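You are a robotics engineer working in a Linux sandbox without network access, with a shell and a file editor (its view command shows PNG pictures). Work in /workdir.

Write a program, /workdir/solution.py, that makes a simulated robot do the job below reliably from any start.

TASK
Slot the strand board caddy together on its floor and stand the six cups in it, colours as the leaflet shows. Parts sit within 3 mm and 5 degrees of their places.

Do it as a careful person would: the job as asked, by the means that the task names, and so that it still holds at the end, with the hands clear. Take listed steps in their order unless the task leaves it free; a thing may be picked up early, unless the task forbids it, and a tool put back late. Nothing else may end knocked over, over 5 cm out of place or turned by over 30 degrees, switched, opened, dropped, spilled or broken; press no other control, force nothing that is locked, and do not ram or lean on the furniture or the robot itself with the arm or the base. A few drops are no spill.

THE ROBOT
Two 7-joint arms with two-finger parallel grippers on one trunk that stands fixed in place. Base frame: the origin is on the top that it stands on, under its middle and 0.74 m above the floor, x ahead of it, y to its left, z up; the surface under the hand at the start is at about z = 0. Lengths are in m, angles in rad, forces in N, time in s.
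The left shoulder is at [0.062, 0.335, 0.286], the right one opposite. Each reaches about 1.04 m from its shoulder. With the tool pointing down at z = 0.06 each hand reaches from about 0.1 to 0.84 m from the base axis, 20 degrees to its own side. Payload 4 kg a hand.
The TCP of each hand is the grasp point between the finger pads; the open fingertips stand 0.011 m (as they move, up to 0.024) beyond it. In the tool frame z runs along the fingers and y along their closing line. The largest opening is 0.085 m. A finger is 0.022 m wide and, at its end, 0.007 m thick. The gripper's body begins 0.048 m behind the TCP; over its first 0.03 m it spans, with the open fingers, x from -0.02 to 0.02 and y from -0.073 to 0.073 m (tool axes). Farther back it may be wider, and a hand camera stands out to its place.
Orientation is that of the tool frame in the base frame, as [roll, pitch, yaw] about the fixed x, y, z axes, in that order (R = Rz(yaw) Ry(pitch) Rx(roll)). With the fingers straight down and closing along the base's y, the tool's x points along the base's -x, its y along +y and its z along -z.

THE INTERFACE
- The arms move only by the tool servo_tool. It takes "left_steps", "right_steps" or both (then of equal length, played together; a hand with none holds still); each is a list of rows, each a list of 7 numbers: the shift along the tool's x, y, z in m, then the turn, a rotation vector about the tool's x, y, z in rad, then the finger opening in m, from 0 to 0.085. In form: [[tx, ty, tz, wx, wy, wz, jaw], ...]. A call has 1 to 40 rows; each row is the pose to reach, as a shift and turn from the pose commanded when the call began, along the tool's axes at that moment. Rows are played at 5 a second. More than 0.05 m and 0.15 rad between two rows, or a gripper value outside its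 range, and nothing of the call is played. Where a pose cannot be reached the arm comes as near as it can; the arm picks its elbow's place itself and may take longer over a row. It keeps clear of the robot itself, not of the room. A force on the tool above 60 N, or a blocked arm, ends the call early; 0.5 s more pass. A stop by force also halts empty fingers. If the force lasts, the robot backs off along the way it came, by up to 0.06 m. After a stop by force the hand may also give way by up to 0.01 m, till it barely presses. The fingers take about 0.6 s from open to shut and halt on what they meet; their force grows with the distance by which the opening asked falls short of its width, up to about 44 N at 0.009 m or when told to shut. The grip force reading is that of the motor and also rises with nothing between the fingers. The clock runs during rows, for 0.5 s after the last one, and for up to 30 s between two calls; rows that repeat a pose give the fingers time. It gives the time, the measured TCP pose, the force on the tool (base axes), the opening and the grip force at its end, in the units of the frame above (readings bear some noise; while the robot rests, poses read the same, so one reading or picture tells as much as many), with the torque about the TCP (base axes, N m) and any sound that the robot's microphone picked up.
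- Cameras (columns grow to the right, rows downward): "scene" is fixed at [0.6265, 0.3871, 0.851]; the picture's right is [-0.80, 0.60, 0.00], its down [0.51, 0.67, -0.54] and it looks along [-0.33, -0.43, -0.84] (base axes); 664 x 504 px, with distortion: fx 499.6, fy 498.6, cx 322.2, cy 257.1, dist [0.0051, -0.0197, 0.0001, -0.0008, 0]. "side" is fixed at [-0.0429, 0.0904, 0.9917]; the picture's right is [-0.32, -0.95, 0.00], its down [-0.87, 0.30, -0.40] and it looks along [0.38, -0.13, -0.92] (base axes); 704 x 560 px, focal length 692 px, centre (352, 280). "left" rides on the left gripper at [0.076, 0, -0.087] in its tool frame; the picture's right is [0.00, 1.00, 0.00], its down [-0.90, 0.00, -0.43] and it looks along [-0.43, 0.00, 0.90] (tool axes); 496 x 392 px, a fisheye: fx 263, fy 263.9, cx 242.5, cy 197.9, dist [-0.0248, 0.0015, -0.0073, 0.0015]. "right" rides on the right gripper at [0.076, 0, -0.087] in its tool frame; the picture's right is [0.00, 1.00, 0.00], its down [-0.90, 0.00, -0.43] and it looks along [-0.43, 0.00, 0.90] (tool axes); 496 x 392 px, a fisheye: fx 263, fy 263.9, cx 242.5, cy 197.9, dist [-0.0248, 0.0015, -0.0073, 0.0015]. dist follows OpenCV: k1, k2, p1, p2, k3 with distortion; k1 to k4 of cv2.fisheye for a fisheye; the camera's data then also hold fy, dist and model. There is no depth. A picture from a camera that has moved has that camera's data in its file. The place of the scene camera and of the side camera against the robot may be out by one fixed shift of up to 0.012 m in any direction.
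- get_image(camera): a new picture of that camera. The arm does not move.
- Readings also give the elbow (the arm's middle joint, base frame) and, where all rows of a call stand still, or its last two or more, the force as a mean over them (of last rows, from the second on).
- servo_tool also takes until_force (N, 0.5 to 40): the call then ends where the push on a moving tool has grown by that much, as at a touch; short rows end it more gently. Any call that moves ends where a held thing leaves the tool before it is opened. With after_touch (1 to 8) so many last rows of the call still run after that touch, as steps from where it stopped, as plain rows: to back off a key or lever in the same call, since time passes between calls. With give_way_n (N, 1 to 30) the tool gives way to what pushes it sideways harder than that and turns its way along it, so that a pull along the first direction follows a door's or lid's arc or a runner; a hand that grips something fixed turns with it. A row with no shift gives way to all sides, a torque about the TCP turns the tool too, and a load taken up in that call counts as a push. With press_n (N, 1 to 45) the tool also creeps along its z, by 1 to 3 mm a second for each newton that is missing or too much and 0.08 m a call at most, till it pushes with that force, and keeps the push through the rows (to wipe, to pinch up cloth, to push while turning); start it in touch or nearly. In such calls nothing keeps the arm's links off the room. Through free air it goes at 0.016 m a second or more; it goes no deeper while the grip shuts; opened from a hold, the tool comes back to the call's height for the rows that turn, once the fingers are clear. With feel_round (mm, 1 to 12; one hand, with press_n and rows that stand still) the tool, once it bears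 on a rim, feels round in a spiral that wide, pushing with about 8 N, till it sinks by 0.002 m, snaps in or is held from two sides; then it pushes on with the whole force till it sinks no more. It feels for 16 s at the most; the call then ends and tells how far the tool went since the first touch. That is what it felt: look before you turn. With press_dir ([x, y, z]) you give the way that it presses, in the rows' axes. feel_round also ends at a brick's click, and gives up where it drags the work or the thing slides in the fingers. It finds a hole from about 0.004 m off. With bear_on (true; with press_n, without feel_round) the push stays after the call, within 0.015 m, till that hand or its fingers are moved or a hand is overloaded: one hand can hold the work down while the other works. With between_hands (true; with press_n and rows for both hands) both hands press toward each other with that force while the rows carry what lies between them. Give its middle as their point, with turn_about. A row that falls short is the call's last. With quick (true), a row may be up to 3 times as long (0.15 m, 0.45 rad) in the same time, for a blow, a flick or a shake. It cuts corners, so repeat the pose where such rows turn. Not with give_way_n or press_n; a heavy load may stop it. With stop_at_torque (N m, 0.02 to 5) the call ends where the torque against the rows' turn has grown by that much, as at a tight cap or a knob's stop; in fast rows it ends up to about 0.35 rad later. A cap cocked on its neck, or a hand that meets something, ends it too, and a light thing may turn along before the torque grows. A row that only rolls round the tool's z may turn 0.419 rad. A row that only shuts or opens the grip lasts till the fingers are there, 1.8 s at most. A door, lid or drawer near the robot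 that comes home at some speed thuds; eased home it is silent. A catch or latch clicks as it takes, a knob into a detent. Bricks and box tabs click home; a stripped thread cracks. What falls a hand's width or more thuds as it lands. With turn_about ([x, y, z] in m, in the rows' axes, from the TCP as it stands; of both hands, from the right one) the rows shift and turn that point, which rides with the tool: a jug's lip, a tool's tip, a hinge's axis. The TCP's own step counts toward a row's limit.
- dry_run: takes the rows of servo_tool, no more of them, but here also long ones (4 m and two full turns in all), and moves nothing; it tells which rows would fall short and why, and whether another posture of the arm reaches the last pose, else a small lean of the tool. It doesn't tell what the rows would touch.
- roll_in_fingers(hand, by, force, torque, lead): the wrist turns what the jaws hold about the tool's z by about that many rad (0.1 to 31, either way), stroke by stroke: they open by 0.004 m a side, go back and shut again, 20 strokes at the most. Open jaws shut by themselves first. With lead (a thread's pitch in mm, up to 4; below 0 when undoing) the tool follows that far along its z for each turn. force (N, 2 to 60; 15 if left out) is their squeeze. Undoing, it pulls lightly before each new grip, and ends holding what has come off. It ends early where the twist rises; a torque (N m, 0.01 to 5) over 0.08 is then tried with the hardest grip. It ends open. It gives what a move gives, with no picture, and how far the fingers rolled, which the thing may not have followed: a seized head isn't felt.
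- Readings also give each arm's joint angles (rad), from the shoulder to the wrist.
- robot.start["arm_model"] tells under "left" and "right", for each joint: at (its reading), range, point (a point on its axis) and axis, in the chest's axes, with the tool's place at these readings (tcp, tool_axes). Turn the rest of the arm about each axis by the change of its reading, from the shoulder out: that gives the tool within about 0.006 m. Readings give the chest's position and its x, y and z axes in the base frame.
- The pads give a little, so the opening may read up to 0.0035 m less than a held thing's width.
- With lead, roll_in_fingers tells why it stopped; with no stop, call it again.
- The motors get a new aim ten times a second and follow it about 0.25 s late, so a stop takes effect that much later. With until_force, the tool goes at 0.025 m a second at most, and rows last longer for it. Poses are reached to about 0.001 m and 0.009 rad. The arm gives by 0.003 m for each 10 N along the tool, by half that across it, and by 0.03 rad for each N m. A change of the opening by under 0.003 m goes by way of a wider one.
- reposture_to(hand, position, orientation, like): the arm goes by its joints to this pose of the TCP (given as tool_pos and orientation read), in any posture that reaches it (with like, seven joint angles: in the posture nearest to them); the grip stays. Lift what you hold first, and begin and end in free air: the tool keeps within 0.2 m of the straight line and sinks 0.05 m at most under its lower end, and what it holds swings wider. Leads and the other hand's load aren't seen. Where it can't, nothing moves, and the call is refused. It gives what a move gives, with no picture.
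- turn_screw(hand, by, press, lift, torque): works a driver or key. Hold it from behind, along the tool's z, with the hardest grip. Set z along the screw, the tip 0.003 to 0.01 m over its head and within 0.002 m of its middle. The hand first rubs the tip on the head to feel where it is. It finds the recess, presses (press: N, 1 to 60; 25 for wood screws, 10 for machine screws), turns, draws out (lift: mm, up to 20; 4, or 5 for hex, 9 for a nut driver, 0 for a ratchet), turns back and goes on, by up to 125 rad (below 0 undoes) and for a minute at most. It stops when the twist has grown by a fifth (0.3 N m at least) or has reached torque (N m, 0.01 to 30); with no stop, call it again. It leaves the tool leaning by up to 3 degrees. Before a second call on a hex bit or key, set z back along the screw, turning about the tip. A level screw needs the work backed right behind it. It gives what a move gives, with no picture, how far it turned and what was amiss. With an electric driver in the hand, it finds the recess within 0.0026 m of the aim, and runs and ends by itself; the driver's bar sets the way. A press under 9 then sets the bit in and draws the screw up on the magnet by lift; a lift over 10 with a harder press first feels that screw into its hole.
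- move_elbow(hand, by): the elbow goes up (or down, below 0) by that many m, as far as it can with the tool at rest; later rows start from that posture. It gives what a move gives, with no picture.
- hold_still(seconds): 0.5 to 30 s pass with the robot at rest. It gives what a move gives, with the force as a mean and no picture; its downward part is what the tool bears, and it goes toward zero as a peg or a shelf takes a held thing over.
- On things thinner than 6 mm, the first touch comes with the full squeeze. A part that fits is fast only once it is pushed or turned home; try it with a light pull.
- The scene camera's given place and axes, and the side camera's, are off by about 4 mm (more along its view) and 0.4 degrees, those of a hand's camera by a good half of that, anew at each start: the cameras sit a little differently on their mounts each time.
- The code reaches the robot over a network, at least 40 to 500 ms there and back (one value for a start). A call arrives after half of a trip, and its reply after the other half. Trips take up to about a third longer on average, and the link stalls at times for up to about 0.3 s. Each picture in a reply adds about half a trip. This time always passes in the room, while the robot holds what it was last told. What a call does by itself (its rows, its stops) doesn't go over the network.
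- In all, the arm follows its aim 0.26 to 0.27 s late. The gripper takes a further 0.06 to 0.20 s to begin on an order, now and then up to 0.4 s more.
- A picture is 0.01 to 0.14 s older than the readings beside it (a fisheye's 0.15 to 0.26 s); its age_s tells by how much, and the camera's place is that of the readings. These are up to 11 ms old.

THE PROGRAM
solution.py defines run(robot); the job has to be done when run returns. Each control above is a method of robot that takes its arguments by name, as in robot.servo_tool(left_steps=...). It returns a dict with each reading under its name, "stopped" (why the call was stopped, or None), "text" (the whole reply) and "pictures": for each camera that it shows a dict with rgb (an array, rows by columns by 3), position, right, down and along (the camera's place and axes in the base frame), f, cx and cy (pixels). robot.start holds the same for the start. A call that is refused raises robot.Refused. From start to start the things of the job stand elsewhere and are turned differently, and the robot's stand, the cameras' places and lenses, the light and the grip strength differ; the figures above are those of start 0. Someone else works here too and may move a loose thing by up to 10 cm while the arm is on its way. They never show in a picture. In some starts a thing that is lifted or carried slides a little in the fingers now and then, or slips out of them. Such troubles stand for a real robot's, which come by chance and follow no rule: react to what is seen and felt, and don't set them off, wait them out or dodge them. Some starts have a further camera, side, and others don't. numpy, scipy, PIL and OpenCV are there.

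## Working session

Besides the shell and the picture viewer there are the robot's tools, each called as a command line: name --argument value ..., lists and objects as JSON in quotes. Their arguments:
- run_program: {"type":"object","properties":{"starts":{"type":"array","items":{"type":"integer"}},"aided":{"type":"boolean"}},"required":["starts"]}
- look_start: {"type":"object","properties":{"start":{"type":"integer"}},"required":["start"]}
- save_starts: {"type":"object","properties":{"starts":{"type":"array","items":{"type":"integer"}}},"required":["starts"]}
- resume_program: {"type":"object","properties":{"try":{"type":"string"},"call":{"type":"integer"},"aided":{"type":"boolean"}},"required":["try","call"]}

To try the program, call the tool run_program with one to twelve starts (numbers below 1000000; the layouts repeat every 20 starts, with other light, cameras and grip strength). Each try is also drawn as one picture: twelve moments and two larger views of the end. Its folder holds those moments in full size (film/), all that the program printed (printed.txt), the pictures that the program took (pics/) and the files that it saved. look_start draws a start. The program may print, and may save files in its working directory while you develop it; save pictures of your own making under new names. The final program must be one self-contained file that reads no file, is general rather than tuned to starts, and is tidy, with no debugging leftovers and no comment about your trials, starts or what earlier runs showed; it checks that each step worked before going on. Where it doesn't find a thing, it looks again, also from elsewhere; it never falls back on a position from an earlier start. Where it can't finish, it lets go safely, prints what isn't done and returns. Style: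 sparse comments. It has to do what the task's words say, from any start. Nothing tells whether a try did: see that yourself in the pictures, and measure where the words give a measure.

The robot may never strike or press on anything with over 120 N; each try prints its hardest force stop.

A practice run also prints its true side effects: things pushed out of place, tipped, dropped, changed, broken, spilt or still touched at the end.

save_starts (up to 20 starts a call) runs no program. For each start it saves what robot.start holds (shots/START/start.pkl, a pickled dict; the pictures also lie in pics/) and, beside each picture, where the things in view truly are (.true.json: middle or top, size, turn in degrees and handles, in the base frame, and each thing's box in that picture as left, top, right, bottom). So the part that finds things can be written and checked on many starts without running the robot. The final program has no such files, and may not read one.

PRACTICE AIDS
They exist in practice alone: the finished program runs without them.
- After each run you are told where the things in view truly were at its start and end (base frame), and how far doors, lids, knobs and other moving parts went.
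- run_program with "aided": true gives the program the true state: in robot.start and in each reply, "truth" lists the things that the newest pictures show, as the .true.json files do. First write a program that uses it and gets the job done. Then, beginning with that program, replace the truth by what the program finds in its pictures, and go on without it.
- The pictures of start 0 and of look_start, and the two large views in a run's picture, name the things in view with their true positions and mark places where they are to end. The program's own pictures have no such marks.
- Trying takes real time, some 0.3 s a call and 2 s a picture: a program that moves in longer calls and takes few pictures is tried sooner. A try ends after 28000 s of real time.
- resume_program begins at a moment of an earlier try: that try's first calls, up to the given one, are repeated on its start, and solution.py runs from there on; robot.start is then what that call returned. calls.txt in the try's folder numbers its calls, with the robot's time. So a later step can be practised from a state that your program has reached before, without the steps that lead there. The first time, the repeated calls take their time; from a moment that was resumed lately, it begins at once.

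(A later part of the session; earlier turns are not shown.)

run_program --starts '[218,219,220,221,222,223,225,226,227,229,232,236]'

```text
start 218: the program ran to its end; ended at 797 s after 309 calls; force stops 0; side effects: none; picture: runs/030_start218/film.png
truly, at the start (base frame, m): caddy floor middle [0.395, -0.218, 0.006], turned -98.0 degrees; caddy side middle [0.178, 0.07, 0.034], turned -91.0 degrees; caddy side middle [0.286, 0.068, 0.034], turned -91.0 degrees; cross board middle [0.214, 0.069, 0.028], turned -91.0 degrees; cross board middle [0.25, 0.069, 0.028], turned -91.0 degrees; cross board middle [0.322, 0.067, 0.028], turned -91.0 degrees; cross board middle [0.358, 0.066, 0.028], turned -91.0 degrees; handle board middle [0.394, 0.066, 0.066], turned -91.0 degrees; red parts cup middle [0.202, -0.333, 0.031], turned -15.0 degrees; red parts cup middle [0.21, -0.42, 0.031], turned 90.0 degrees; yellow parts cup middle [0.329, -0.51, 0.031], turned 30.0 degrees; yellow parts cup middle [0.532, -0.456, 0.031], turned 178.0 degrees; blue parts cup middle [0.441, -0.429, 0.031], turned 105.0 degrees; blue parts cup middle [0.095, -0.45, 0.031], turned -177.0 degrees; spacer sleeve middle [0.385, -0.615, 0.011], turned -90.0 degrees; caddy leaflet middle [0.652, -0.131, 0.133], turned -94.0 degrees
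truly, at the end (base frame, m): caddy floor middle [0.402, -0.217, 0.006], turned -98.0 degrees; caddy side middle [0.465, -0.227, 0.029], turned -99.0 degrees; caddy side middle [0.34, -0.208, 0.029], turned -99.0 degrees; cross board middle [0.388, -0.311, 0.034], turned 171.0 degrees; cross board middle [0.397, -0.249, 0.034], turned 172.0 degrees; cross board middle [0.407, -0.186, 0.034], turned 172.0 degrees; cross board middle [0.416, -0.124, 0.034], turned 171.0 degrees; handle board middle [0.402, -0.218, 0.072], turned -99.0 degrees; red parts cup middle [0.381, -0.151, 0.043], turned -8.0 degrees; red parts cup middle [0.425, -0.284, 0.043], turned 82.0 degrees; yellow parts cup middle [0.371, -0.213, 0.043], turned 82.0 degrees; yellow parts cup middle [0.433, -0.222, 0.043], turned -99.0 degrees; blue parts cup middle [0.362, -0.275, 0.043], turned 172.0 degrees; blue parts cup middle [0.442, -0.16, 0.043], turned -8.0 degrees; caddy leaflet middle [0.652, -0.131, 0.133], turned -94.0 degrees; slotted board holder middle [0.287, 0.068, 0.011], turned -91.0 degrees
The caddy is together and the six cups stand in it.

start 219: the program ran to its end; ended at 802 s after 289 calls; force stops 0; side effects: none; picture: runs/030_start219/film.png
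truly, at the start (base frame, m): caddy floor middle [0.255, -0.114, 0.006], turned -90.0 degrees; caddy side middle [0.157, 0.185, 0.034], turned -100.0 degrees; caddy side middle [0.263, 0.166, 0.034], turned -100.0 degrees; cross board middle [0.192, 0.179, 0.028], turned -100.0 degrees; cross board middle [0.228, 0.173, 0.028], turned -100.0 degrees; cross board middle [0.299, 0.16, 0.028], turned -100.0 degrees; cross board middle [0.334, 0.154, 0.028], turned -100.0 degrees; handle board middle [0.37, 0.148, 0.066], turned -100.0 degrees; red parts cup middle [0.288, -0.417, 0.031], turned 29.0 degrees; red parts cup middle [0.063, -0.195, 0.031], turned 17.0 degrees; yellow parts cup middle [0.495, -0.389, 0.031], turned 61.0 degrees; yellow parts cup middle [0.401, -0.55, 0.031], turned -67.0 degrees; blue parts cup middle [0.385, -0.314, 0.031], turned -86.0 degrees; blue parts cup middle [0.197, -0.33, 0.031], turned 5.0 degrees; caddy leaflet middle [0.567, -0.092, 0.133], turned -93.0 degrees; slotted board holder middle [0.263, 0.166, 0.011], turned -100.0 degrees
truly, at the end (base frame, m): caddy floor middle [0.254, -0.115, 0.006], turned -89.0 degrees; caddy side middle [0.191, -0.116, 0.029], turned -89.0 degrees; caddy side middle [0.317, -0.113, 0.029], turned -89.0 degrees; cross board middle [0.254, -0.083, 0.034], turned -179.0 degrees; cross board middle [0.253, -0.02, 0.034], turned -179.0 degrees; cross board middle [0.255, -0.146, 0.034], turned -179.0 degrees; cross board middle [0.256, -0.209, 0.034], turned -179.0 degrees; handle board middle [0.254, -0.115, 0.072], turned -89.0 degrees; red parts cup middle [0.222, -0.053, 0.043], turned 91.0 degrees; red parts cup middle [0.286, -0.178, 0.043], turned -89.0 degrees; yellow parts cup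 middle [0.223, -0.116, 0.043], turned 91.0 degrees; yellow parts cup middle [0.286, -0.114, 0.043], turned 2.0 degrees; blue parts cup middle [0.285, -0.051, 0.043], turned 1.0 degrees; blue parts cup middle [0.224, -0.178, 0.043], turned -179.0 degrees; caddy leaflet middle [0.567, -0.092, 0.133], turned -93.0 degrees; slotted board holder middle [0.263, 0.166, 0.011], turned -100.0 degrees
The caddy is together and the six cups stand in it.

start 220: the program ran to its end; ended at 807 s after 295 calls; force stops 0; side effects: none; picture: runs/030_start220/film.png
truly, at the start (base frame, m): caddy floor middle [0.215, -0.099, 0.006], turned -10.0 degrees; caddy side middle [0.305, 0.167, 0.034], turned -87.0 degrees; caddy side middle [0.413, 0.172, 0.034], turned -87.0 degrees; cross board middle [0.341, 0.169, 0.028], turned -87.0 degrees; cross board middle [0.377, 0.171, 0.028], turned -87.0 degrees; cross board middle [0.448, 0.174, 0.028], turned -87.0 degrees; cross board middle [0.484, 0.176, 0.028], turned -87.0 degrees; handle board middle [0.52, 0.178, 0.066], turned -87.0 degrees; red parts cup middle [0.45, -0.012, 0.031], turned -160.0 degrees; red parts cup middle [0.352, -0.28, 0.031], turned -129.0 degrees; yellow parts cup middle [0.523, -0.374, 0.031], turned -163.0 degrees; yellow parts cup middle [0.297, -0.401, 0.031], turned -74.0 degrees; blue parts cup middle [0.501, -0.25, 0.031], turned 157.0 degrees; blue parts cup middle [0.413, -0.142, 0.031], turned -156.0 degrees; spacer sleeve middle [0.385, -0.465, 0.011], turned -90.0 degrees; spacer sleeve middle [0.33, -0.465, 0.011], turned -90.0 degrees
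truly, at the end (base frame, m): caddy floor middle [0.215, -0.098, 0.006], turned -9.0 degrees; caddy side middle [0.225, -0.036, 0.029], turned -9.0 degrees; caddy side middle [0.205, -0.161, 0.029], turned 171.0 degrees; cross board middle [0.309, -0.114, 0.034], turned -99.0 degrees; cross board middle [0.246, -0.104, 0.034], turned -99.0 degrees; cross board middle [0.184, -0.094, 0.034], turned -99.0 degrees; cross board middle [0.122, -0.083, 0.034], turned -99.0 degrees; handle board middle [0.216, -0.099, 0.072], turned 171.0 degrees; red parts cup middle [0.148, -0.12, 0.043], turned 171.0 degrees; red parts cup middle [0.282, -0.077, 0.043], turned 171.0 degrees; yellow parts cup middle [0.22, -0.066, 0.043], turned -99.0 degrees; yellow parts cup middle [0.21, -0.129, 0.043], turned -9.0 degrees; blue parts cup middle [0.272, -0.139, 0.043], turned 171.0 degrees; blue parts cup middle [0.159, -0.057, 0.043], turned -99.0 degrees; slotted board holder middle [0.412, 0.172, 0.011], turned -87.0 degrees; flanged bush middle [0.25, -0.475, 0.015], turned -90.0 degrees
The caddy is together and the six cups stand in it.

start 221: the program ran to its end; ended at 828 s after 301 calls; force stops 0; side effects: none; picture: runs/030_start221/film.png
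truly, at the start (base frame, m): caddy floor middle [0.375, -0.048, 0.006], turned 79.0 degrees; caddy side middle [0.249, 0.245, 0.034], turned -94.0 degrees; caddy side middle [0.357, 0.238, 0.034], turned -94.0 degrees; cross board middle [0.285, 0.243, 0.028], turned -94.0 degrees; cross board middle [0.321, 0.24, 0.028], turned -94.0 degrees; cross board middle [0.393, 0.235, 0.028], turned -94.0 degrees; cross board middle [0.429, 0.233, 0.028], turned -94.0 degrees; handle board middle [0.464, 0.23, 0.066], turned -94.0 degrees; red parts cup middle [0.437, -0.409, 0.031], turned 43.0 degrees; red parts cup middle [0.127, -0.116, 0.031], turned 116.0 degrees; yellow parts cup middle [0.301, -0.226, 0.031], turned -161.0 degrees; yellow parts cup middle [0.251, -0.356, 0.031], turned 126.0 degrees; blue parts cup middle [0.44, -0.292, 0.031], turned 30.0 degrees; blue parts cup middle [0.136, -0.248, 0.031], turned -160.0 degrees; caddy leaflet middle [0.61, -0.074, 0.133], turned -91.0 degrees; slotted board holder middle [0.357, 0.238, 0.011], turned -94.0 degrees
truly, at the end (base frame, m): caddy floor middle [0.373, -0.043, 0.006], turned 79.0 degrees; caddy side middle [0.31, -0.031, 0.029], turned -101.0 degrees; caddy side middle [0.434, -0.055, 0.029], turned -101.0 degrees; cross board middle [0.354, -0.136, 0.034], turned 169.0 degrees; cross board middle [0.366, -0.074, 0.034], turned 169.0 degrees; cross board middle [0.378, -0.012, 0.034], turned 169.0 degrees; cross board middle [0.39, 0.049, 0.034], turned 169.0 degrees; handle board middle [0.372, -0.043, 0.072], turned -101.0 degrees; red parts cup middle [0.391, -0.111, 0.043], turned 79.0 degrees; red parts cup middle [0.353, 0.026, 0.043], turned 79.0 degrees; yellow parts cup middle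 [0.341, -0.037, 0.043], turned 170.0 degrees; yellow parts cup middle [0.404, -0.05, 0.043], turned 169.0 degrees; blue parts cup middle [0.33, -0.098, 0.043], turned 79.0 degrees; blue parts cup middle [0.414, 0.012, 0.043], turned -101.0 degrees; caddy leaflet middle [0.61, -0.074, 0.133], turned -91.0 degrees; slotted board holder middle [0.357, 0.238, 0.011], turned -94.0 degrees
The caddy is together and the six cups stand in it.

start 222: the program ran to its end; ended at 838 s after 317 calls; force stops 0; side effects: none; picture: runs/030_start222/film.png
truly, at the start (base frame, m): caddy floor middle [0.315, -0.15, 0.006], turned -90.0 degrees; caddy side middle [0.159, 0.162, 0.034], turned -87.0 degrees; caddy side middle [0.267, 0.168, 0.034], turned -87.0 degrees; cross board middle [0.195, 0.164, 0.028], turned -87.0 degrees; cross board middle [0.231, 0.166, 0.028], turned -87.0 degrees; cross board middle [0.303, 0.17, 0.028], turned -87.0 degrees; cross board middle [0.339, 0.173, 0.028], turned -87.0 degrees; handle board middle [0.375, 0.175, 0.066], turned -87.0 degrees; red parts cup middle [0.171, -0.203, 0.031], turned -60.0 degrees; red parts cup middle [0.254, -0.382, 0.031], turned -91.0 degrees; yellow parts cup middle [0.404, -0.523, 0.031], turned 57.0 degrees; yellow parts cup middle [0.267, -0.463, 0.031], turned -77.0 degrees; blue parts cup middle [0.444, -0.218, 0.031], turned 93.0 degrees; blue parts cup middle [0.457, -0.371, 0.031], turned -22.0 degrees; caddy leaflet middle [0.598, -0.088, 0.133], turned -92.0 degrees; spacer sleeve middle [0.335, -0.565, 0.011], turned -90.0 degrees
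truly, at the end (base frame, m): caddy floor middle [0.315, -0.155, 0.006], turned -90.0 degrees; caddy side middle [0.252, -0.155, 0.029], turned -90.0 degrees; caddy side middle [0.379, -0.154, 0.029], turned -90.0 degrees; cross board middle [0.315, -0.123, 0.034], turned -180.0 degrees; cross board middle [0.316, -0.249, 0.034], turned -180.0 degrees; cross board middle [0.316, -0.186, 0.034], turned -180.0 degrees; cross board middle [0.315, -0.06, 0.034], turned -180.0 degrees; handle board middle [0.316, -0.154, 0.072], turned -90.0 degrees; red parts cup middle [0.283, -0.093, 0.043], turned -90.0 degrees; red parts cup middle [0.347, -0.219, 0.043], turned -90.0 degrees; yellow parts cup middle [0.347, -0.153, 0.043], turned 90.0 degrees; yellow parts cup middle [0.284, -0.156, 0.043], turned 0.0 degrees; blue parts cup middle [0.283, -0.218, 0.043], turned 91.0 degrees; blue parts cup middle [0.347, -0.091, 0.043], turned 1.0 degrees; caddy leaflet middle [0.598, -0.088, 0.133], turned -92.0 degrees; slotted board holder middle [0.267, 0.168, 0.011], turned -87.0 degrees
The caddy is together and the six cups stand in it.

start 223: the program ran to its end; ended at 807 s after 290 calls; force stops 0; side effects: none; picture: runs/030_start223/film.png
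truly, at the start (base frame, m): caddy floor middle [0.415, -0.224, 0.006], turned -17.0 degrees; caddy side middle [0.148, 0.127, 0.034], turned -106.0 degrees; caddy side middle [0.252, 0.098, 0.034], turned -106.0 degrees; cross board middle [0.183, 0.117, 0.028], turned -106.0 degrees; cross board middle [0.217, 0.107, 0.028], turned -106.0 degrees; cross board middle [0.287, 0.088, 0.028], turned -106.0 degrees; cross board middle [0.321, 0.078, 0.028], turned -106.0 degrees; handle board middle [0.356, 0.068, 0.066], turned -106.0 degrees; red parts cup middle [0.209, -0.11, 0.031], turned 138.0 degrees; red parts cup middle [0.231, -0.394, 0.031], turned 144.0 degrees; yellow parts cup middle [0.352, -0.423, 0.031], turned 17.0 degrees; yellow parts cup middle [0.284, -0.517, 0.031], turned -168.0 degrees; blue parts cup middle [0.466, -0.387, 0.031], turned 89.0 degrees; blue parts cup middle [0.376, -0.538, 0.031], turned 132.0 degrees; spacer sleeve middle [0.385, -0.615, 0.011], turned -90.0 degrees; spacer sleeve middle [0.33, -0.615, 0.011], turned -90.0 degrees
truly, at the end (base frame, m): caddy floor middle [0.415, -0.225, 0.006], turned -17.0 degrees; caddy side middle [0.397, -0.285, 0.029], turned 164.0 degrees; caddy side middle [0.433, -0.165, 0.029], turned -16.0 degrees; cross board middle [0.445, -0.233, 0.034], turned -106.0 degrees; cross board middle [0.384, -0.216, 0.034], turned -106.0 degrees; cross board middle [0.324, -0.198, 0.034], turned -106.0 degrees; cross board middle [0.505, -0.251, 0.034], turned -106.0 degrees; handle board middle [0.415, -0.225, 0.072], turned 164.0 degrees; red parts cup middle [0.344, -0.238, 0.043], turned -17.0 degrees; red parts cup middle [0.485, -0.213, 0.043], turned 163.0 degrees; yellow parts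 cup middle [0.424, -0.195, 0.043], turned 73.0 degrees; yellow parts cup middle [0.405, -0.255, 0.043], turned 163.0 degrees; blue parts cup middle [0.466, -0.274, 0.043], turned 73.0 degrees; blue parts cup middle [0.364, -0.178, 0.043], turned 164.0 degrees; caddy leaflet middle [0.672, -0.236, 0.133], turned -88.0 degrees
The caddy is together and the six cups stand in it.

start 225: the program ran to its end; ended at 829 s after 306 calls; force stops 0; side effects: none; picture: runs/030_start225/film.png
truly, at the start (base frame, m): caddy floor middle [0.338, 0.013, 0.006], turned -95.0 degrees; caddy side middle [0.206, 0.332, 0.034], turned -103.0 degrees; caddy side middle [0.311, 0.307, 0.034], turned -103.0 degrees; cross board middle [0.241, 0.324, 0.028], turned -103.0 degrees; cross board middle [0.276, 0.315, 0.028], turned -103.0 degrees; cross board middle [0.346, 0.298, 0.028], turned -103.0 degrees; cross board middle [0.381, 0.29, 0.028], turned -103.0 degrees; handle board middle [0.416, 0.282, 0.066], turned -103.0 degrees; red parts cup middle [0.157, -0.057, 0.031], turned 54.0 degrees; red parts cup middle [0.428, -0.327, 0.031], turned -82.0 degrees; yellow parts cup middle [0.538, -0.316, 0.031], turned 94.0 degrees; yellow parts cup middle [0.334, -0.267, 0.031], turned -165.0 degrees; blue parts cup middle [0.437, -0.213, 0.031], turned -107.0 degrees; blue parts cup middle [0.225, -0.218, 0.031], turned -111.0 degrees; caddy leaflet middle [0.625, -0.003, 0.133], turned -82.0 degrees; slotted board holder middle [0.311, 0.307, 0.011], turned -103.0 degrees
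truly, at the end (base frame, m): caddy floor middle [0.335, 0.021, 0.006], turned -95.0 degrees; caddy side middle [0.272, 0.026, 0.029], turned -95.0 degrees; caddy side middle [0.397, 0.015, 0.029], turned -95.0 degrees; cross board middle [0.327, -0.074, 0.034], turned 175.0 degrees; cross board middle [0.332, -0.011, 0.034], turned 175.0 degrees; cross board middle [0.337, 0.052, 0.034], turned 175.0 degrees; cross board middle [0.342, 0.114, 0.034], turned 175.0 degrees; handle board middle [0.335, 0.02, 0.072], turned -95.0 degrees; red parts cup middle [0.36, -0.044, 0.043], turned -5.0 degrees; red parts cup middle [0.308, 0.087, 0.043], turned -5.0 degrees; yellow parts cup middle [0.303, 0.022, 0.043], turned 175.0 degrees; yellow parts cup middle [0.366, 0.018, 0.043], turned -95.0 degrees; blue parts cup middle [0.298, -0.04, 0.043], turned -95.0 degrees; blue parts cup middle [0.372, 0.08, 0.043], turned -95.0 degrees; caddy leaflet middle [0.625, -0.003, 0.133], turned -82.0 degrees; slotted board holder middle [0.31, 0.307, 0.011], turned -103.0 degrees
The caddy is together and the six cups stand in it.

start 226: the program ran to its end; ended at 1050 s after 375 calls; force stops 0; side effects: none; picture: runs/030_start226/film.png
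truly, at the start (base frame, m): caddy floor middle [0.203, -0.154, 0.006], turned 100.0 degrees; caddy side middle [0.15, 0.16, 0.034], turned -82.0 degrees; caddy side middle [0.257, 0.175, 0.034], turned -82.0 degrees; cross board middle [0.186, 0.165, 0.028], turned -82.0 degrees; cross board middle [0.222, 0.17, 0.028], turned -82.0 degrees; cross board middle [0.293, 0.18, 0.028], turned -82.0 degrees; cross board middle [0.329, 0.185, 0.028], turned -82.0 degrees; handle board middle [0.364, 0.189, 0.066], turned -82.0 degrees; red parts cup middle [0.302, -0.361, 0.031], turned -38.0 degrees; red parts cup middle [0.268, -0.497, 0.031], turned -113.0 degrees; yellow parts cup middle [0.177, -0.446, 0.031], turned -19.0 degrees; yellow parts cup middle [0.175, -0.34, 0.031], turned -12.0 degrees; blue parts cup middle [0.374, -0.196, 0.031], turned -144.0 degrees; blue parts cup middle [0.429, -0.496, 0.031], turned -41.0 degrees; caddy leaflet middle [0.563, -0.11, 0.133], turned -90.0 degrees; spacer sleeve middle [0.285, -0.565, 0.011], turned -90.0 degrees
truly, at the end (base frame, m): caddy floor middle [0.202, -0.156, 0.006], turned 101.0 degrees; caddy side middle [0.14, -0.167, 0.029], turned 101.0 degrees; caddy side middle [0.264, -0.144, 0.029], turned -79.0 degrees; cross board middle [0.184, -0.062, 0.034], turned -169.0 degrees; cross board middle [0.196, -0.124, 0.034], turned -169.0 degrees; cross board middle [0.22, -0.248, 0.034], turned -169.0 degrees; cross board middle [0.208, -0.186, 0.034], turned 11.0 degrees; handle board middle [0.202, -0.155, 0.072], turned -79.0 degrees; red parts cup middle [0.244, -0.211, 0.043], turned 11.0 degrees; red parts cup middle [0.158, -0.1, 0.043], turned 11.0 degrees; yellow parts cup middle [0.17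, -0.162, 0.043], turned 11.0 degrees; yellow parts cup middle [0.234, -0.149, 0.043], turned -79.0 degrees; blue parts cup middle [0.221, -0.087, 0.043], turned -169.0 degrees; blue parts cup middle [0.183, -0.223, 0.043], turned 11.0 degrees; caddy leaflet middle [0.563, -0.11, 0.133], turned -90.0 degrees; slotted board holder middle [0.257, 0.176, 0.011], turned -83.0 degrees
The caddy is together and the six cups stand in it.

start 227: the program ran to its end; ended at 794 s after 302 calls; force stops 0; side effects: none; picture: runs/030_start227/film.png
truly, at the start (base frame, m): caddy floor middle [0.327, -0.161, 0.006], turned -20.0 degrees; caddy side middle [0.271, 0.106, 0.034], turned -82.0 degrees; caddy side middle [0.378, 0.122, 0.034], turned -82.0 degrees; cross board middle [0.307, 0.111, 0.028], turned -82.0 degrees; cross board middle [0.342, 0.116, 0.028], turned -82.0 degrees; cross board middle [0.414, 0.127, 0.028], turned -82.0 degrees; cross board middle [0.449, 0.132, 0.028], turned -82.0 degrees; handle board middle [0.485, 0.137, 0.066], turned -82.0 degrees; red parts cup middle [0.196, -0.375, 0.031], turned -28.0 degrees; red parts cup middle [0.359, -0.428, 0.031], turned 18.0 degrees; yellow parts cup middle [0.413, -0.338, 0.031], turned -149.0 degrees; yellow parts cup middle [0.381, -0.525, 0.031], turned -61.0 degrees; blue parts cup middle [0.515, -0.358, 0.031], turned 172.0 degrees; blue parts cup middle [0.08, -0.49, 0.031], turned 159.0 degrees; slotted board holder middle [0.378, 0.122, 0.011], turned -82.0 degrees; caddy leaflet middle [0.679, -0.19, 0.133], turned -89.0 degrees
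truly, at the end (base frame, m): caddy floor middle [0.327, -0.161, 0.006], turned -19.0 degrees; caddy side middle [0.347, -0.101, 0.029], turned -19.0 degrees; caddy side middle [0.306, -0.221, 0.029], turned -19.0 degrees; cross board middle [0.237, -0.13, 0.034], turned -109.0 degrees; cross board middle [0.296, -0.151, 0.034], turned -109.0 degrees; cross board middle [0.356, -0.172, 0.034], turned -109.0 degrees; cross board middle [0.415, -0.192, 0.034], turned -109.0 degrees; handle board middle [0.326, -0.161, 0.072], turned -19.0 degrees; red parts cup middle [0.257, -0.171, 0.043], turned 161.0 degrees; red parts cup middle [0.396, -0.151, 0.043], turned 71.0 degrees; yellow parts cup middle [0.337, -0.131, 0.043], turned -109.0 degrees; yellow parts cup middle [0.317, -0.192, 0.043], turned -19.0 degrees; blue parts cup middle [0.277, -0.112, 0.043], turned -109.0 degrees; blue parts cup middle [0.377, -0.212, 0.043], turned 161.0 degrees; caddy leaflet middle [0.679, -0.19, 0.133], turned -89.0 degrees; slotted board holder middle [0.377, 0.123, 0.011], turned -82.0 degrees
The caddy is together and the six cups stand in it.

start 229: the program ran to its end; ended at 840 s after 298 calls; force stops 0; side effects: none; picture: runs/030_start229/film.png
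truly, at the start (base frame, m): caddy floor middle [0.233, -0.027, 0.006], turned -88.0 degrees; caddy side middle [0.19, 0.288, 0.034], turned -91.0 degrees; caddy side middle [0.298, 0.286, 0.034], turned -91.0 degrees; cross board middle [0.226, 0.287, 0.028], turned -91.0 degrees; cross board middle [0.262, 0.287, 0.028], turned -91.0 degrees; cross board middle [0.334, 0.286, 0.028], turned -91.0 degrees; cross board middle [0.37, 0.286, 0.028], turned -91.0 degrees; handle board middle [0.406, 0.285, 0.066], turned -91.0 degrees; red parts cup middle [0.041, -0.119, 0.031], turned -140.0 degrees; red parts cup middle [0.336, -0.216, 0.031], turned 42.0 degrees; yellow parts cup middle [0.394, -0.012, 0.031], turned 81.0 degrees; yellow parts cup middle [0.441, -0.39, 0.031], turned 91.0 degrees; blue parts cup middle [0.491, -0.241, 0.031], turned -8.0 degrees; blue parts cup middle [0.212, -0.247, 0.031], turned -102.0 degrees; caddy leaflet middle [0.568, 0.02, 0.133], turned -92.0 degrees; slotted board holder middle [0.298, 0.286, 0.011], turned -91.0 degrees
truly, at the end (base frame, m): caddy floor middle [0.233, -0.032, 0.006], turned -88.0 degrees; caddy side middle [0.296, -0.029, 0.029], turned -88.0 degrees; caddy side middle [0.17, -0.034, 0.029], turned -88.0 degrees; cross board middle [0.234, -0.063, 0.034], turned -178.0 degrees; cross board middle [0.232, 0.0, 0.034], turned -178.0 degrees; cross board middle [0.23, 0.063, 0.034], turned -178.0 degrees; cross board middle [0.236, -0.126, 0.034], turned -178.0 degrees; handle board middle [0.233, -0.031, 0.072], turned -88.0 degrees; red parts cup middle [0.266, -0.094, 0.043], turned -88.0 degrees; red parts cup middle [0.198, 0.029, 0.043], turned 92.0 degrees; yellow parts cup middle [0.266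, -0.03, 0.043], turned 92.0 degrees; yellow parts cup middle [0.201, -0.033, 0.043], turned -178.0 degrees; blue parts cup middle [0.261, 0.032, 0.043], turned 92.0 degrees; blue parts cup middle [0.204, -0.097, 0.043], turned -88.0 degrees; caddy leaflet middle [0.568, 0.02, 0.133], turned -92.0 degrees; slotted board holder middle [0.298, 0.287, 0.011], turned -91.0 degrees
The caddy is together and the six cups stand in it.

start 232: the program ran to its end; ended at 786 s after 303 calls; force stops 0; side effects: none; picture: runs/030_start232/film.png
truly, at the start (base frame, m): caddy floor middle [0.157, -0.149, 0.006], turned 178.0 degrees; caddy side middle [0.148, 0.085, 0.034], turned -75.0 degrees; caddy side middle [0.252, 0.113, 0.034], turned -75.0 degrees; cross board middle [0.183, 0.094, 0.028], turned -75.0 degrees; cross board middle [0.218, 0.104, 0.028], turned -75.0 degrees; cross board middle [0.287, 0.122, 0.028], turned -75.0 degrees; cross board middle [0.322, 0.132, 0.028], turned -75.0 degrees; handle board middle [0.357, 0.141, 0.066], turned -75.0 degrees; red parts cup middle [0.39, -0.15, 0.031], turned 149.0 degrees; red parts cup middle [0.411, -0.38, 0.031], turned -27.0 degrees; yellow parts cup middle [0.165, -0.344, 0.031], turned -99.0 degrees; yellow parts cup middle [0.38, -0.55, 0.031], turned 0.0 degrees; blue parts cup middle [0.174, -0.447, 0.031], turned 150.0 degrees; blue parts cup middle [0.275, -0.361, 0.031], turned -95.0 degrees; caddy leaflet middle [0.568, -0.115, 0.133], turned -92.0 degrees; spacer sleeve middle [0.285, -0.565, 0.011], turned -90.0 degrees
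truly, at the end (base frame, m): caddy floor middle [0.194, -0.15, 0.006], turned 178.0 degrees; caddy side middle [0.191, -0.213, 0.029], turned -2.0 degrees; caddy side middle [0.196, -0.087, 0.029], turned 178.0 degrees; cross board middle [0.162, -0.149, 0.034], turned -92.0 degrees; cross board middle [0.225, -0.152, 0.034], turned -92.0 degrees; cross board middle [0.288, -0.155, 0.034], turned -92.0 degrees; cross board middle [0.099, -0.146, 0.034], turned -92.0 degrees; handle board middle [0.193, -0.151, 0.072], turned -2.0 degrees; red parts cup middle [0.129, -0.179, 0.043], turned 88.0 degrees; red parts cup middle [0.258, -0.121, 0.043], turned -2.0 degrees; yellow parts cup middle [0.193, -0.182, 0.043], turned -92.0 degrees; yellow parts cup middle [0.196, -0.118, 0.043], turned 88.0 degrees; blue parts cup middle [0.257, -0.185, 0.043], turned 178.0 degrees; blue parts cup middle [0.132, -0.116, 0.043], turned -93.0 degrees; slotted board holder middle [0.251, 0.113, 0.011], turned -75.0 degrees; caddy leaflet middle [0.568, -0.115, 0.133], turned -92.0 degrees
The caddy is together and the six cups stand in it.

start 236: the program ran to its end; ended at 832 s after 305 calls; force stops 0; side effects: none; picture: runs/030_start236/film.png
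truly, at the start (base frame, m): caddy floor middle [0.3, -0.071, 0.006], turned -167.0 degrees; caddy side middle [0.171, 0.23, 0.034], turned -104.0 degrees; caddy side middle [0.276, 0.204, 0.034], turned -104.0 degrees; cross board middle [0.206, 0.221, 0.028], turned -104.0 degrees; cross board middle [0.241, 0.213, 0.028], turned -104.0 degrees; cross board middle [0.311, 0.195, 0.028], turned -104.0 degrees; cross board middle [0.346, 0.187, 0.028], turned -104.0 degrees; handle board middle [0.381, 0.178, 0.066], turned -104.0 degrees; red parts cup middle [0.487, -0.376, 0.031], turned 136.0 degrees; red parts cup middle [0.005, -0.212, 0.031], turned 175.0 degrees; yellow parts cup middle [0.399, -0.244, 0.031], turned 12.0 degrees; yellow parts cup middle [0.41, -0.5, 0.031], turned -37.0 degrees; blue parts cup middle [0.276, -0.264, 0.031], turned 49.0 degrees; blue parts cup middle [0.079, -0.106, 0.031], turned 132.0 degrees; caddy leaflet middle [0.562, -0.034, 0.133], turned -88.0 degrees; slotted board holder middle [0.276, 0.204, 0.011], turned -104.0 degrees
truly, at the end (base frame, m): caddy floor middle [0.302, -0.071, 0.006], turned -167.0 degrees; caddy side middle [0.288, -0.01, 0.029], turned -167.0 degrees; caddy side middle [0.317, -0.133, 0.029], turned -167.0 degrees; cross board middle [0.394, -0.05, 0.034], turned -77.0 degrees; cross board middle [0.333, -0.064, 0.034], turned -77.0 degrees; cross board middle [0.272, -0.079, 0.034], turned -77.0 degrees; cross board middle [0.21, -0.093, 0.034], turned -77.0 degrees; handle board middle [0.302, -0.072, 0.072], turned -167.0 degrees; red parts cup middle [0.248, -0.116, 0.043], turned -167.0 degrees; red parts cup middle [0.356, -0.026, 0.043], turned -167.0 degrees; yellow parts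 cup middle [0.295, -0.042, 0.043], turned 13.0 degrees; yellow parts cup middle [0.311, -0.102, 0.043], turned 13.0 degrees; blue parts cup middle [0.234, -0.054, 0.043], turned -167.0 degrees; blue parts cup middle [0.371, -0.088, 0.043], turned -167.0 degrees; caddy leaflet middle [0.562, -0.034, 0.133], turned -88.0 degrees; slotted board holder middle [0.276, 0.204, 0.011], turned -104.0 degrees
The caddy is together and the six cups stand in it.
```

```bash
cd /workdir && cat scan.py && OMP_NUM_THREADS=1 python scan.py 030 2>&1 | cut -c1-420; OMP_NUM_THREADS=1 python scan.py 029 2>&1 | cut -c1-900 | grep -E "recover|-73|94\.1"; tail -qn1 runs/030_*/log.txt; ls runs/030_start218; du -sh runs; df -h . | tail -1
```

```text
import sys,re,glob
for d in sorted(glob.glob('/workdir/runs/%s*'%sys.argv[1])):
    L=open(d+'/log.txt').read().split('\n'); o=[]; n=0; cur=''
    for l in L:
        if ' == ' in l: w=l.split(); o.append(' '+w[2][0].upper()+w[3][:2]); n=0; cup='cup' in l
        elif 'peck' in l: n+=1
        elif ' home h' in l: o.append('%d'%n if n else '+'); n=0
        elif 'SLID' in l:
            v=[float(x) for x in re.findall(r'-?[\d.]+',l)]
            if abs(v[1])>2.2 or v[3]<0.4 or (not cup): o.append('(%.0f,%.0f,%.0f m%.1f)'%tuple(v))
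        elif 'STOP' in l: o.append('[STOP]')
        elif 'amiss' in l: o.append('[amiss %s]'%l.split()[2])
        elif 'refind' in l: o.append('[ref %s]'%','.join(l.split('[')[1].split()[:2]))
        elif 'differ' in l: o.append('[q]')
        elif 'calibrate' in l: o.append('[cal %s]'%l.split()[-2])
        elif ' cup h ' in l and 'NOTE' not in l and 'TROUBLE' not in l and float(l.split()[3])>12: o.append('[h%s]'%l.split()[3])
        elif 'TROUBLE' in l: o.append(' TROUBLE(%d)'%n)
        elif 'NOTE' in l: o.append('[%s]'%l.split('NOTE')[1].strip()[:40])
    print(d.split('_')[-1],''.join(o))
start218 [half way][cal 0.99][cal 1.00] Lsi(-1,8,0 m0.8)1 Rsi(0,4,0 m0.6)1 Rcr1 Rcr1 Rcr1 Rha1 Rcr(-0,4,0 m0.8)1 Rha1 Rye Rye Rbl(0,0,0 m0.0) Rre Lre Rbl
start219 [reposture right [ 0.32  0.11  0.2   1.38][cal 0.98][cal 0.97] Lsi1 Rsi1 Rcr1 Rcr1 Rcr1 Rha1 Rcr1 Rha1 Rye Rye Rbl Rre Lre(0,4,0 m1.0) Lbl[ref -0.1,0.4]
start220 [reposture right [ 0.36  0.11  0.26  1.38][cal 0.97][cal 0.99] Lsi1 Lsi1 Lcr1 Lcr1 Lcr1 Lha1 Lcr1 Lha1 Rye Rye Rbl Lre Lre Rbl(0,0,0 m0.0)
start221 [cal 0.99][cal 0.99] Lsi(0,6,0 m0.7)1 Rsi1 Rcr1 Rcr1 Rcr(0,4,0 m0.7)1 Rha1 Rcr1 Rha1 Rye Rye Rbl Rre Rre[q][ref 52.4,-6.2] Rre Lbl
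start222 [cal 0.99][cal 0.94] Lsi1 Lsi1 Lcr1 Lcr1 Rcr1 Rha1 Rcr1 Rha1 Rye Rye(0,13,0 m1.0) Rbl[q][ref 0.5,-0.6] Lre Lre(0,0,0 m0.3) Rre Lbl
start223 [half way][cal 0.96][cal 0.99] Lsi1 Rsi1 Rcr1 Rcr1 Rcr1 Rha1 Rcr1 Rha1 Rye[ref -73.9,26.] Rye Rye Rbl Rre[ref -0.5,-0.5][ref 0.3,-0.1] Rre Rbl
start225 [reposture left [ 0.3   0.11  0.17  1.38 ][cal 0.97][cal 0.94] Lsi1 Rsi1 Rcr1 Rcr1 Rcr1 Rha1 Rcr1 Rha1 Rye Rye Rbl(-0,0,0 m0.0) Rre[ref 4.3,-0.3][ref 0.2,0.3] Rre Lbl
start226 [cal 0.99][cal 1.00] Lsi1 Rsi1 Rcr1 Rcr1 Lcr(0,5,0 m0.8)1 Lha(0,0,-24 m0.8)2 Lcr(-0,3,0 m0.8)1 Lha1 Lye Lye Lye Lbl[STOP][recover the blue cup slipped out of the ][found blue cup 1.88 [326.  19.  25.] [-0] Rbl Rbl[ref -0.2,0.1] Rre Rre[q][ref 0.1,-0.1](0,-0,0 m0.4) Rbl Lbl
start227 [reposture right [ 0.37  0.11  0.26  1.38][cal 0.95][cal 1.00] Lsi1 Lsi(-0,3,0 m0.7)1 Lcr1 Lcr1 Lcr1 Lha1 Lcr1 Lha1 Rye Rye Rbl[ref -0.2,-0.1] Lre Rre(-1,6,0 m0.7) Rbl
start229 [reposture right [ 0.3   0.11  0.17  1.38][cal 0.98][cal 0.98] Rsi1 Rsi1 Rcr1 Rcr1 Rcr1 Rha1 Lcr1 Rha1 Rye Rye Rbl Rre(0,0,0 m0.3)(0,0,0 m0.0) Lre Lbl(0,-0,0 m0.0)
start232 [cal 0.95][cal 0.99] Lsi1[slid [-38.3   1.6  -1.9   2.    2.    0.]+ Lsi1 Lcr1 Lcr1 Lcr1 Lha(0,5,0 m0.8)1 Lcr1 Lha1 Rye Lye Lbl Lre(1,6,0 m0.8) Rre(0,0,0 m0.2) Rbl
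start236 [reposture right [ 0.24  0.11  0.1   1.38][cal 0.99][cal 1.00] Lsi1 Rsi1 Rcr1 Rcr1 Rcr1 Rha1 Rcr1 Rha1 Rye Rye Rbl Rre[ref 0.1,-0.2] Lre[ref -30.2,93.8] Lre Lbl
start210 [reposture right [ 0.25  0.11  0.12  1.38][cal 1.00][cal 0.99] Lsi1 Rsi1 Rcr1 Rcr(-0,6,0 m0.8)1 Rcr(0,2,0 m0.8)1 Rha1 Rcr1 Rha1 Rye Rye Rbl[ref 0.,0.](0,0,0 m0.0) Rre[ref 0.3,0.][STOP][recover the red cup slipped out of the r][found red cup 1.92 [ 582. -299.   32.] [] Rre(-2,8,0 m0.7)[ref -0.7,-0.8][ref 0.4,0.4] Lre Lbl(-2,4,0 m1.0)
start212 [half way][cal 0.95][cal 0.99] Lsi1[slid [-37.4   2.1  -1.8   2.    1.    1.]+ Lsi1 Lcr1 Lcr1 Lcr1 Lha1 Lcr1 Lha1 Rye Lye[recover there is no way to the place of ] Lye Lbl Lre(-1,5,0 m0.8) Rre[ref -0.3,-0.6](0,-0,0 m0.3) Rbl
start214 [reposture left [ 0.27  0.11  0.15  1.38 ][cal 0.98][cal 0.99] Lsi1 Lsi1 Lcr[STOP][recover the cross board slipped out of t][found cross board 1.49 [185. 612.  27.] ] Lcr1 Lcr(-0,6,0 m0.7)1 Lcr(-0,4,0 m0.8)1 Lha1 Lcr1 Lha(-0,4,0 m0.7)1 Lye Lye Lbl Lre Lre[ref 0.,0.][ref 13.7,64.1] Lre Rbl[recover the blue cup slipped out of the ][STOP][found blue cup 1.93 [189. 205.  31.] [0.] Rbl
start216 [reposture right [ 0.31  0.11  0.19  1.38][cal 0.97][cal 0.98] Lsi1 Rsi(-0,26,0 m0.4)1 Rcr(0,3,0 m0.8)1 Rcr1 Rcr1 Rha1 Rcr1 Rha(0,4,0 m0.7)1 Rye[q][ref -73.4,-45.7] Rye Rye Rbl Rre(-0,8,0 m0.9) Lre Lbl(-0,8,0 m1.0)
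start217 [reposture left [ 0.24  0.11  0.11  1.38 ][cal 0.96][cal 0.98] Lsi1 Lsi1 Lcr1 Lcr(4,22,75 m0.6)1 Lcr[q]1 Lha1 Lcr1 Lha[q]1 Lye Lye Rbl Rre(0,4,0 m0.7) Lre Rbl[ref 94.1,-25.7] Rbl
start74 [cal 0.98][cal 0.94] Lsi[recover the side board slipped out of th][STOP][found side board 1.38 [415. 301.  28.] [] Lsi1 Lsi1 Lcr1 Lcr1 Lcr1 Lha(0,6,0 m0.7)1[ref 0.4,0.2] Lcr1 Lha[ref -1.2,0.7][ref 0.2,-0.1](0,7,0 m0.6)1 Lye Lye Lbl[STOP][recover the blue cup slipped out of the ][found blue cup 1.89 [183. 131.  30.] [0.] Lbl Lre Lre Lbl
797 MEM 218 (-1, -1)
802 MEM 228 (-1, -1)
807 MEM 204 (-1, -1)
828 MEM 228 (-1, -1)
838 MEM 208 (-1, -1)
807 MEM 215 (-1, -1)
829 MEM 239 (-1, -1)
1050 MEM 224 (-1, -1)
794 MEM 233 (-1, -1)
840 MEM 229 (-1, -1)
786 MEM 213 (-1, -1)
832 MEM 234 (-1, -1)
calls.txt
film
film.png
fit001.jpg
fit002.jpg
fit003.jpg
fit004.jpg
fit005.jpg
fit006.jpg
fit007.jpg
fit008.jpg
fit009.jpg
fit010.jpg
fit011.jpg
fit012.jpg
fit013.jpg
fit014.jpg
fit015.jpg
fit016.jpg
fit017.jpg
fit018.jpg
fit019.jpg
fit020.jpg
fit021.jpg
fit022.jpg
fit023.jpg
fit024.jpg
fit025.jpg
fit026.jpg
fit027.jpg
fit028.jpg
fit029.jpg
fit030.jpg
fit031.jpg
fit032.jpg
fit033.jpg
fit034.jpg
fit035.jpg
fit036.jpg
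fit037.jpg
fit038.jpg
fit039.jpg
fit040.jpg
fit041.jpg
fit042.jpg
fit043.jpg
fit044.jpg
fit045.jpg
fit046.jpg
fit047.jpg
fit048.jpg
fit049.jpg
fit050.jpg
fit051.jpg
fit052.jpg
fit053.jpg
fit054.jpg
fit055.jpg
fit056.jpg
fit057.jpg
fit058.jpg
fit059.jpg
fit060.jpg
fit061.jpg
fit062.jpg
fit063.jpg
fit064.jpg
fit065.jpg
fit066.jpg
fit067.jpg
fit068.jpg
fit069.jpg
fit070.jpg
fit071.jpg
fit072.jpg
fit073.jpg
fit074.jpg
fit075.jpg
fit076.jpg
fit077.jpg
fit078.jpg
fit079.jpg
fit080.jpg
fit081.jpg
fit082.jpg
fit083.jpg
fit084.jpg
fit085.jpg
fit086.jpg
fit087.jpg
fit088.jpg
fit089.jpg
fit090.jpg
fit091.jpg
fit092.jpg
fit093.jpg
fit094.jpg
fit095.jpg
fit096.jpg
fit097.jpg
fit098.jpg
fit099.jpg
fit100.jpg
fit101.jpg
fit102.jpg
fit103.jpg
fit104.jpg
fit105.jpg
fit106.jpg
fit107.jpg
log.txt
pics
printed.txt
solution.py
survey.pkl
view001.pkl
view002.pkl
view003.pkl
view004.pkl
view005.pkl
view006.pkl
view007.pkl
view008.pkl
view009.pkl
view010.pkl
view011.pkl
view012.pkl
view013.pkl
view014.pkl
view015.pkl
view016.pkl
view017.pkl
view018.pkl
view019.pkl
view020.pkl
view021.pkl
view022.pkl
view023.pkl
view024.pkl
view025.pkl
view026.pkl
view027.pkl
view028.pkl
view029.pkl
view030.pkl
view031.pkl
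view032.pkl
view033.pkl
view034.pkl
view035.pkl
view036.pkl
view037.pkl
view038.pkl
view039.pkl
view040.pkl
view041.pkl
view042.pkl
view043.pkl
view044.pkl
view045.pkl
view046.pkl
view047.pkl
view048.pkl
view049.pkl
view050.pkl
view051.pkl
view052.pkl
view053.pkl
view054.pkl
view055.pkl
view056.pkl
view057.pkl
view058.pkl
view059.pkl
view060.pkl
view061.pkl
view062.pkl
view063.pkl
view064.pkl
view065.pkl
view066.pkl
view067.pkl
view068.pkl
view069.pkl
view070.pkl
view071.pkl
view072.pkl
view073.pkl
view074.pkl
view075.pkl
view076.pkl
view077.pkl
view078.pkl
view079.pkl
view080.pkl
view081.pkl
view082.pkl
view083.pkl
view084.pkl
view085.pkl
view086.pkl
view087.pkl
view088.pkl
view089.pkl
view090.pkl
view091.pkl
view092.pkl
view093.pkl
view094.pkl
view095.pkl
view096.pkl
view097.pkl
view098.pkl
view099.pkl
view100.pkl
view101.pkl
view102.pkl
view103.pkl
view104.pkl
view105.pkl
view106.pkl
view107.pkl
8.2G	runs
/dev/vda        252G   11G   71G  13% /
```

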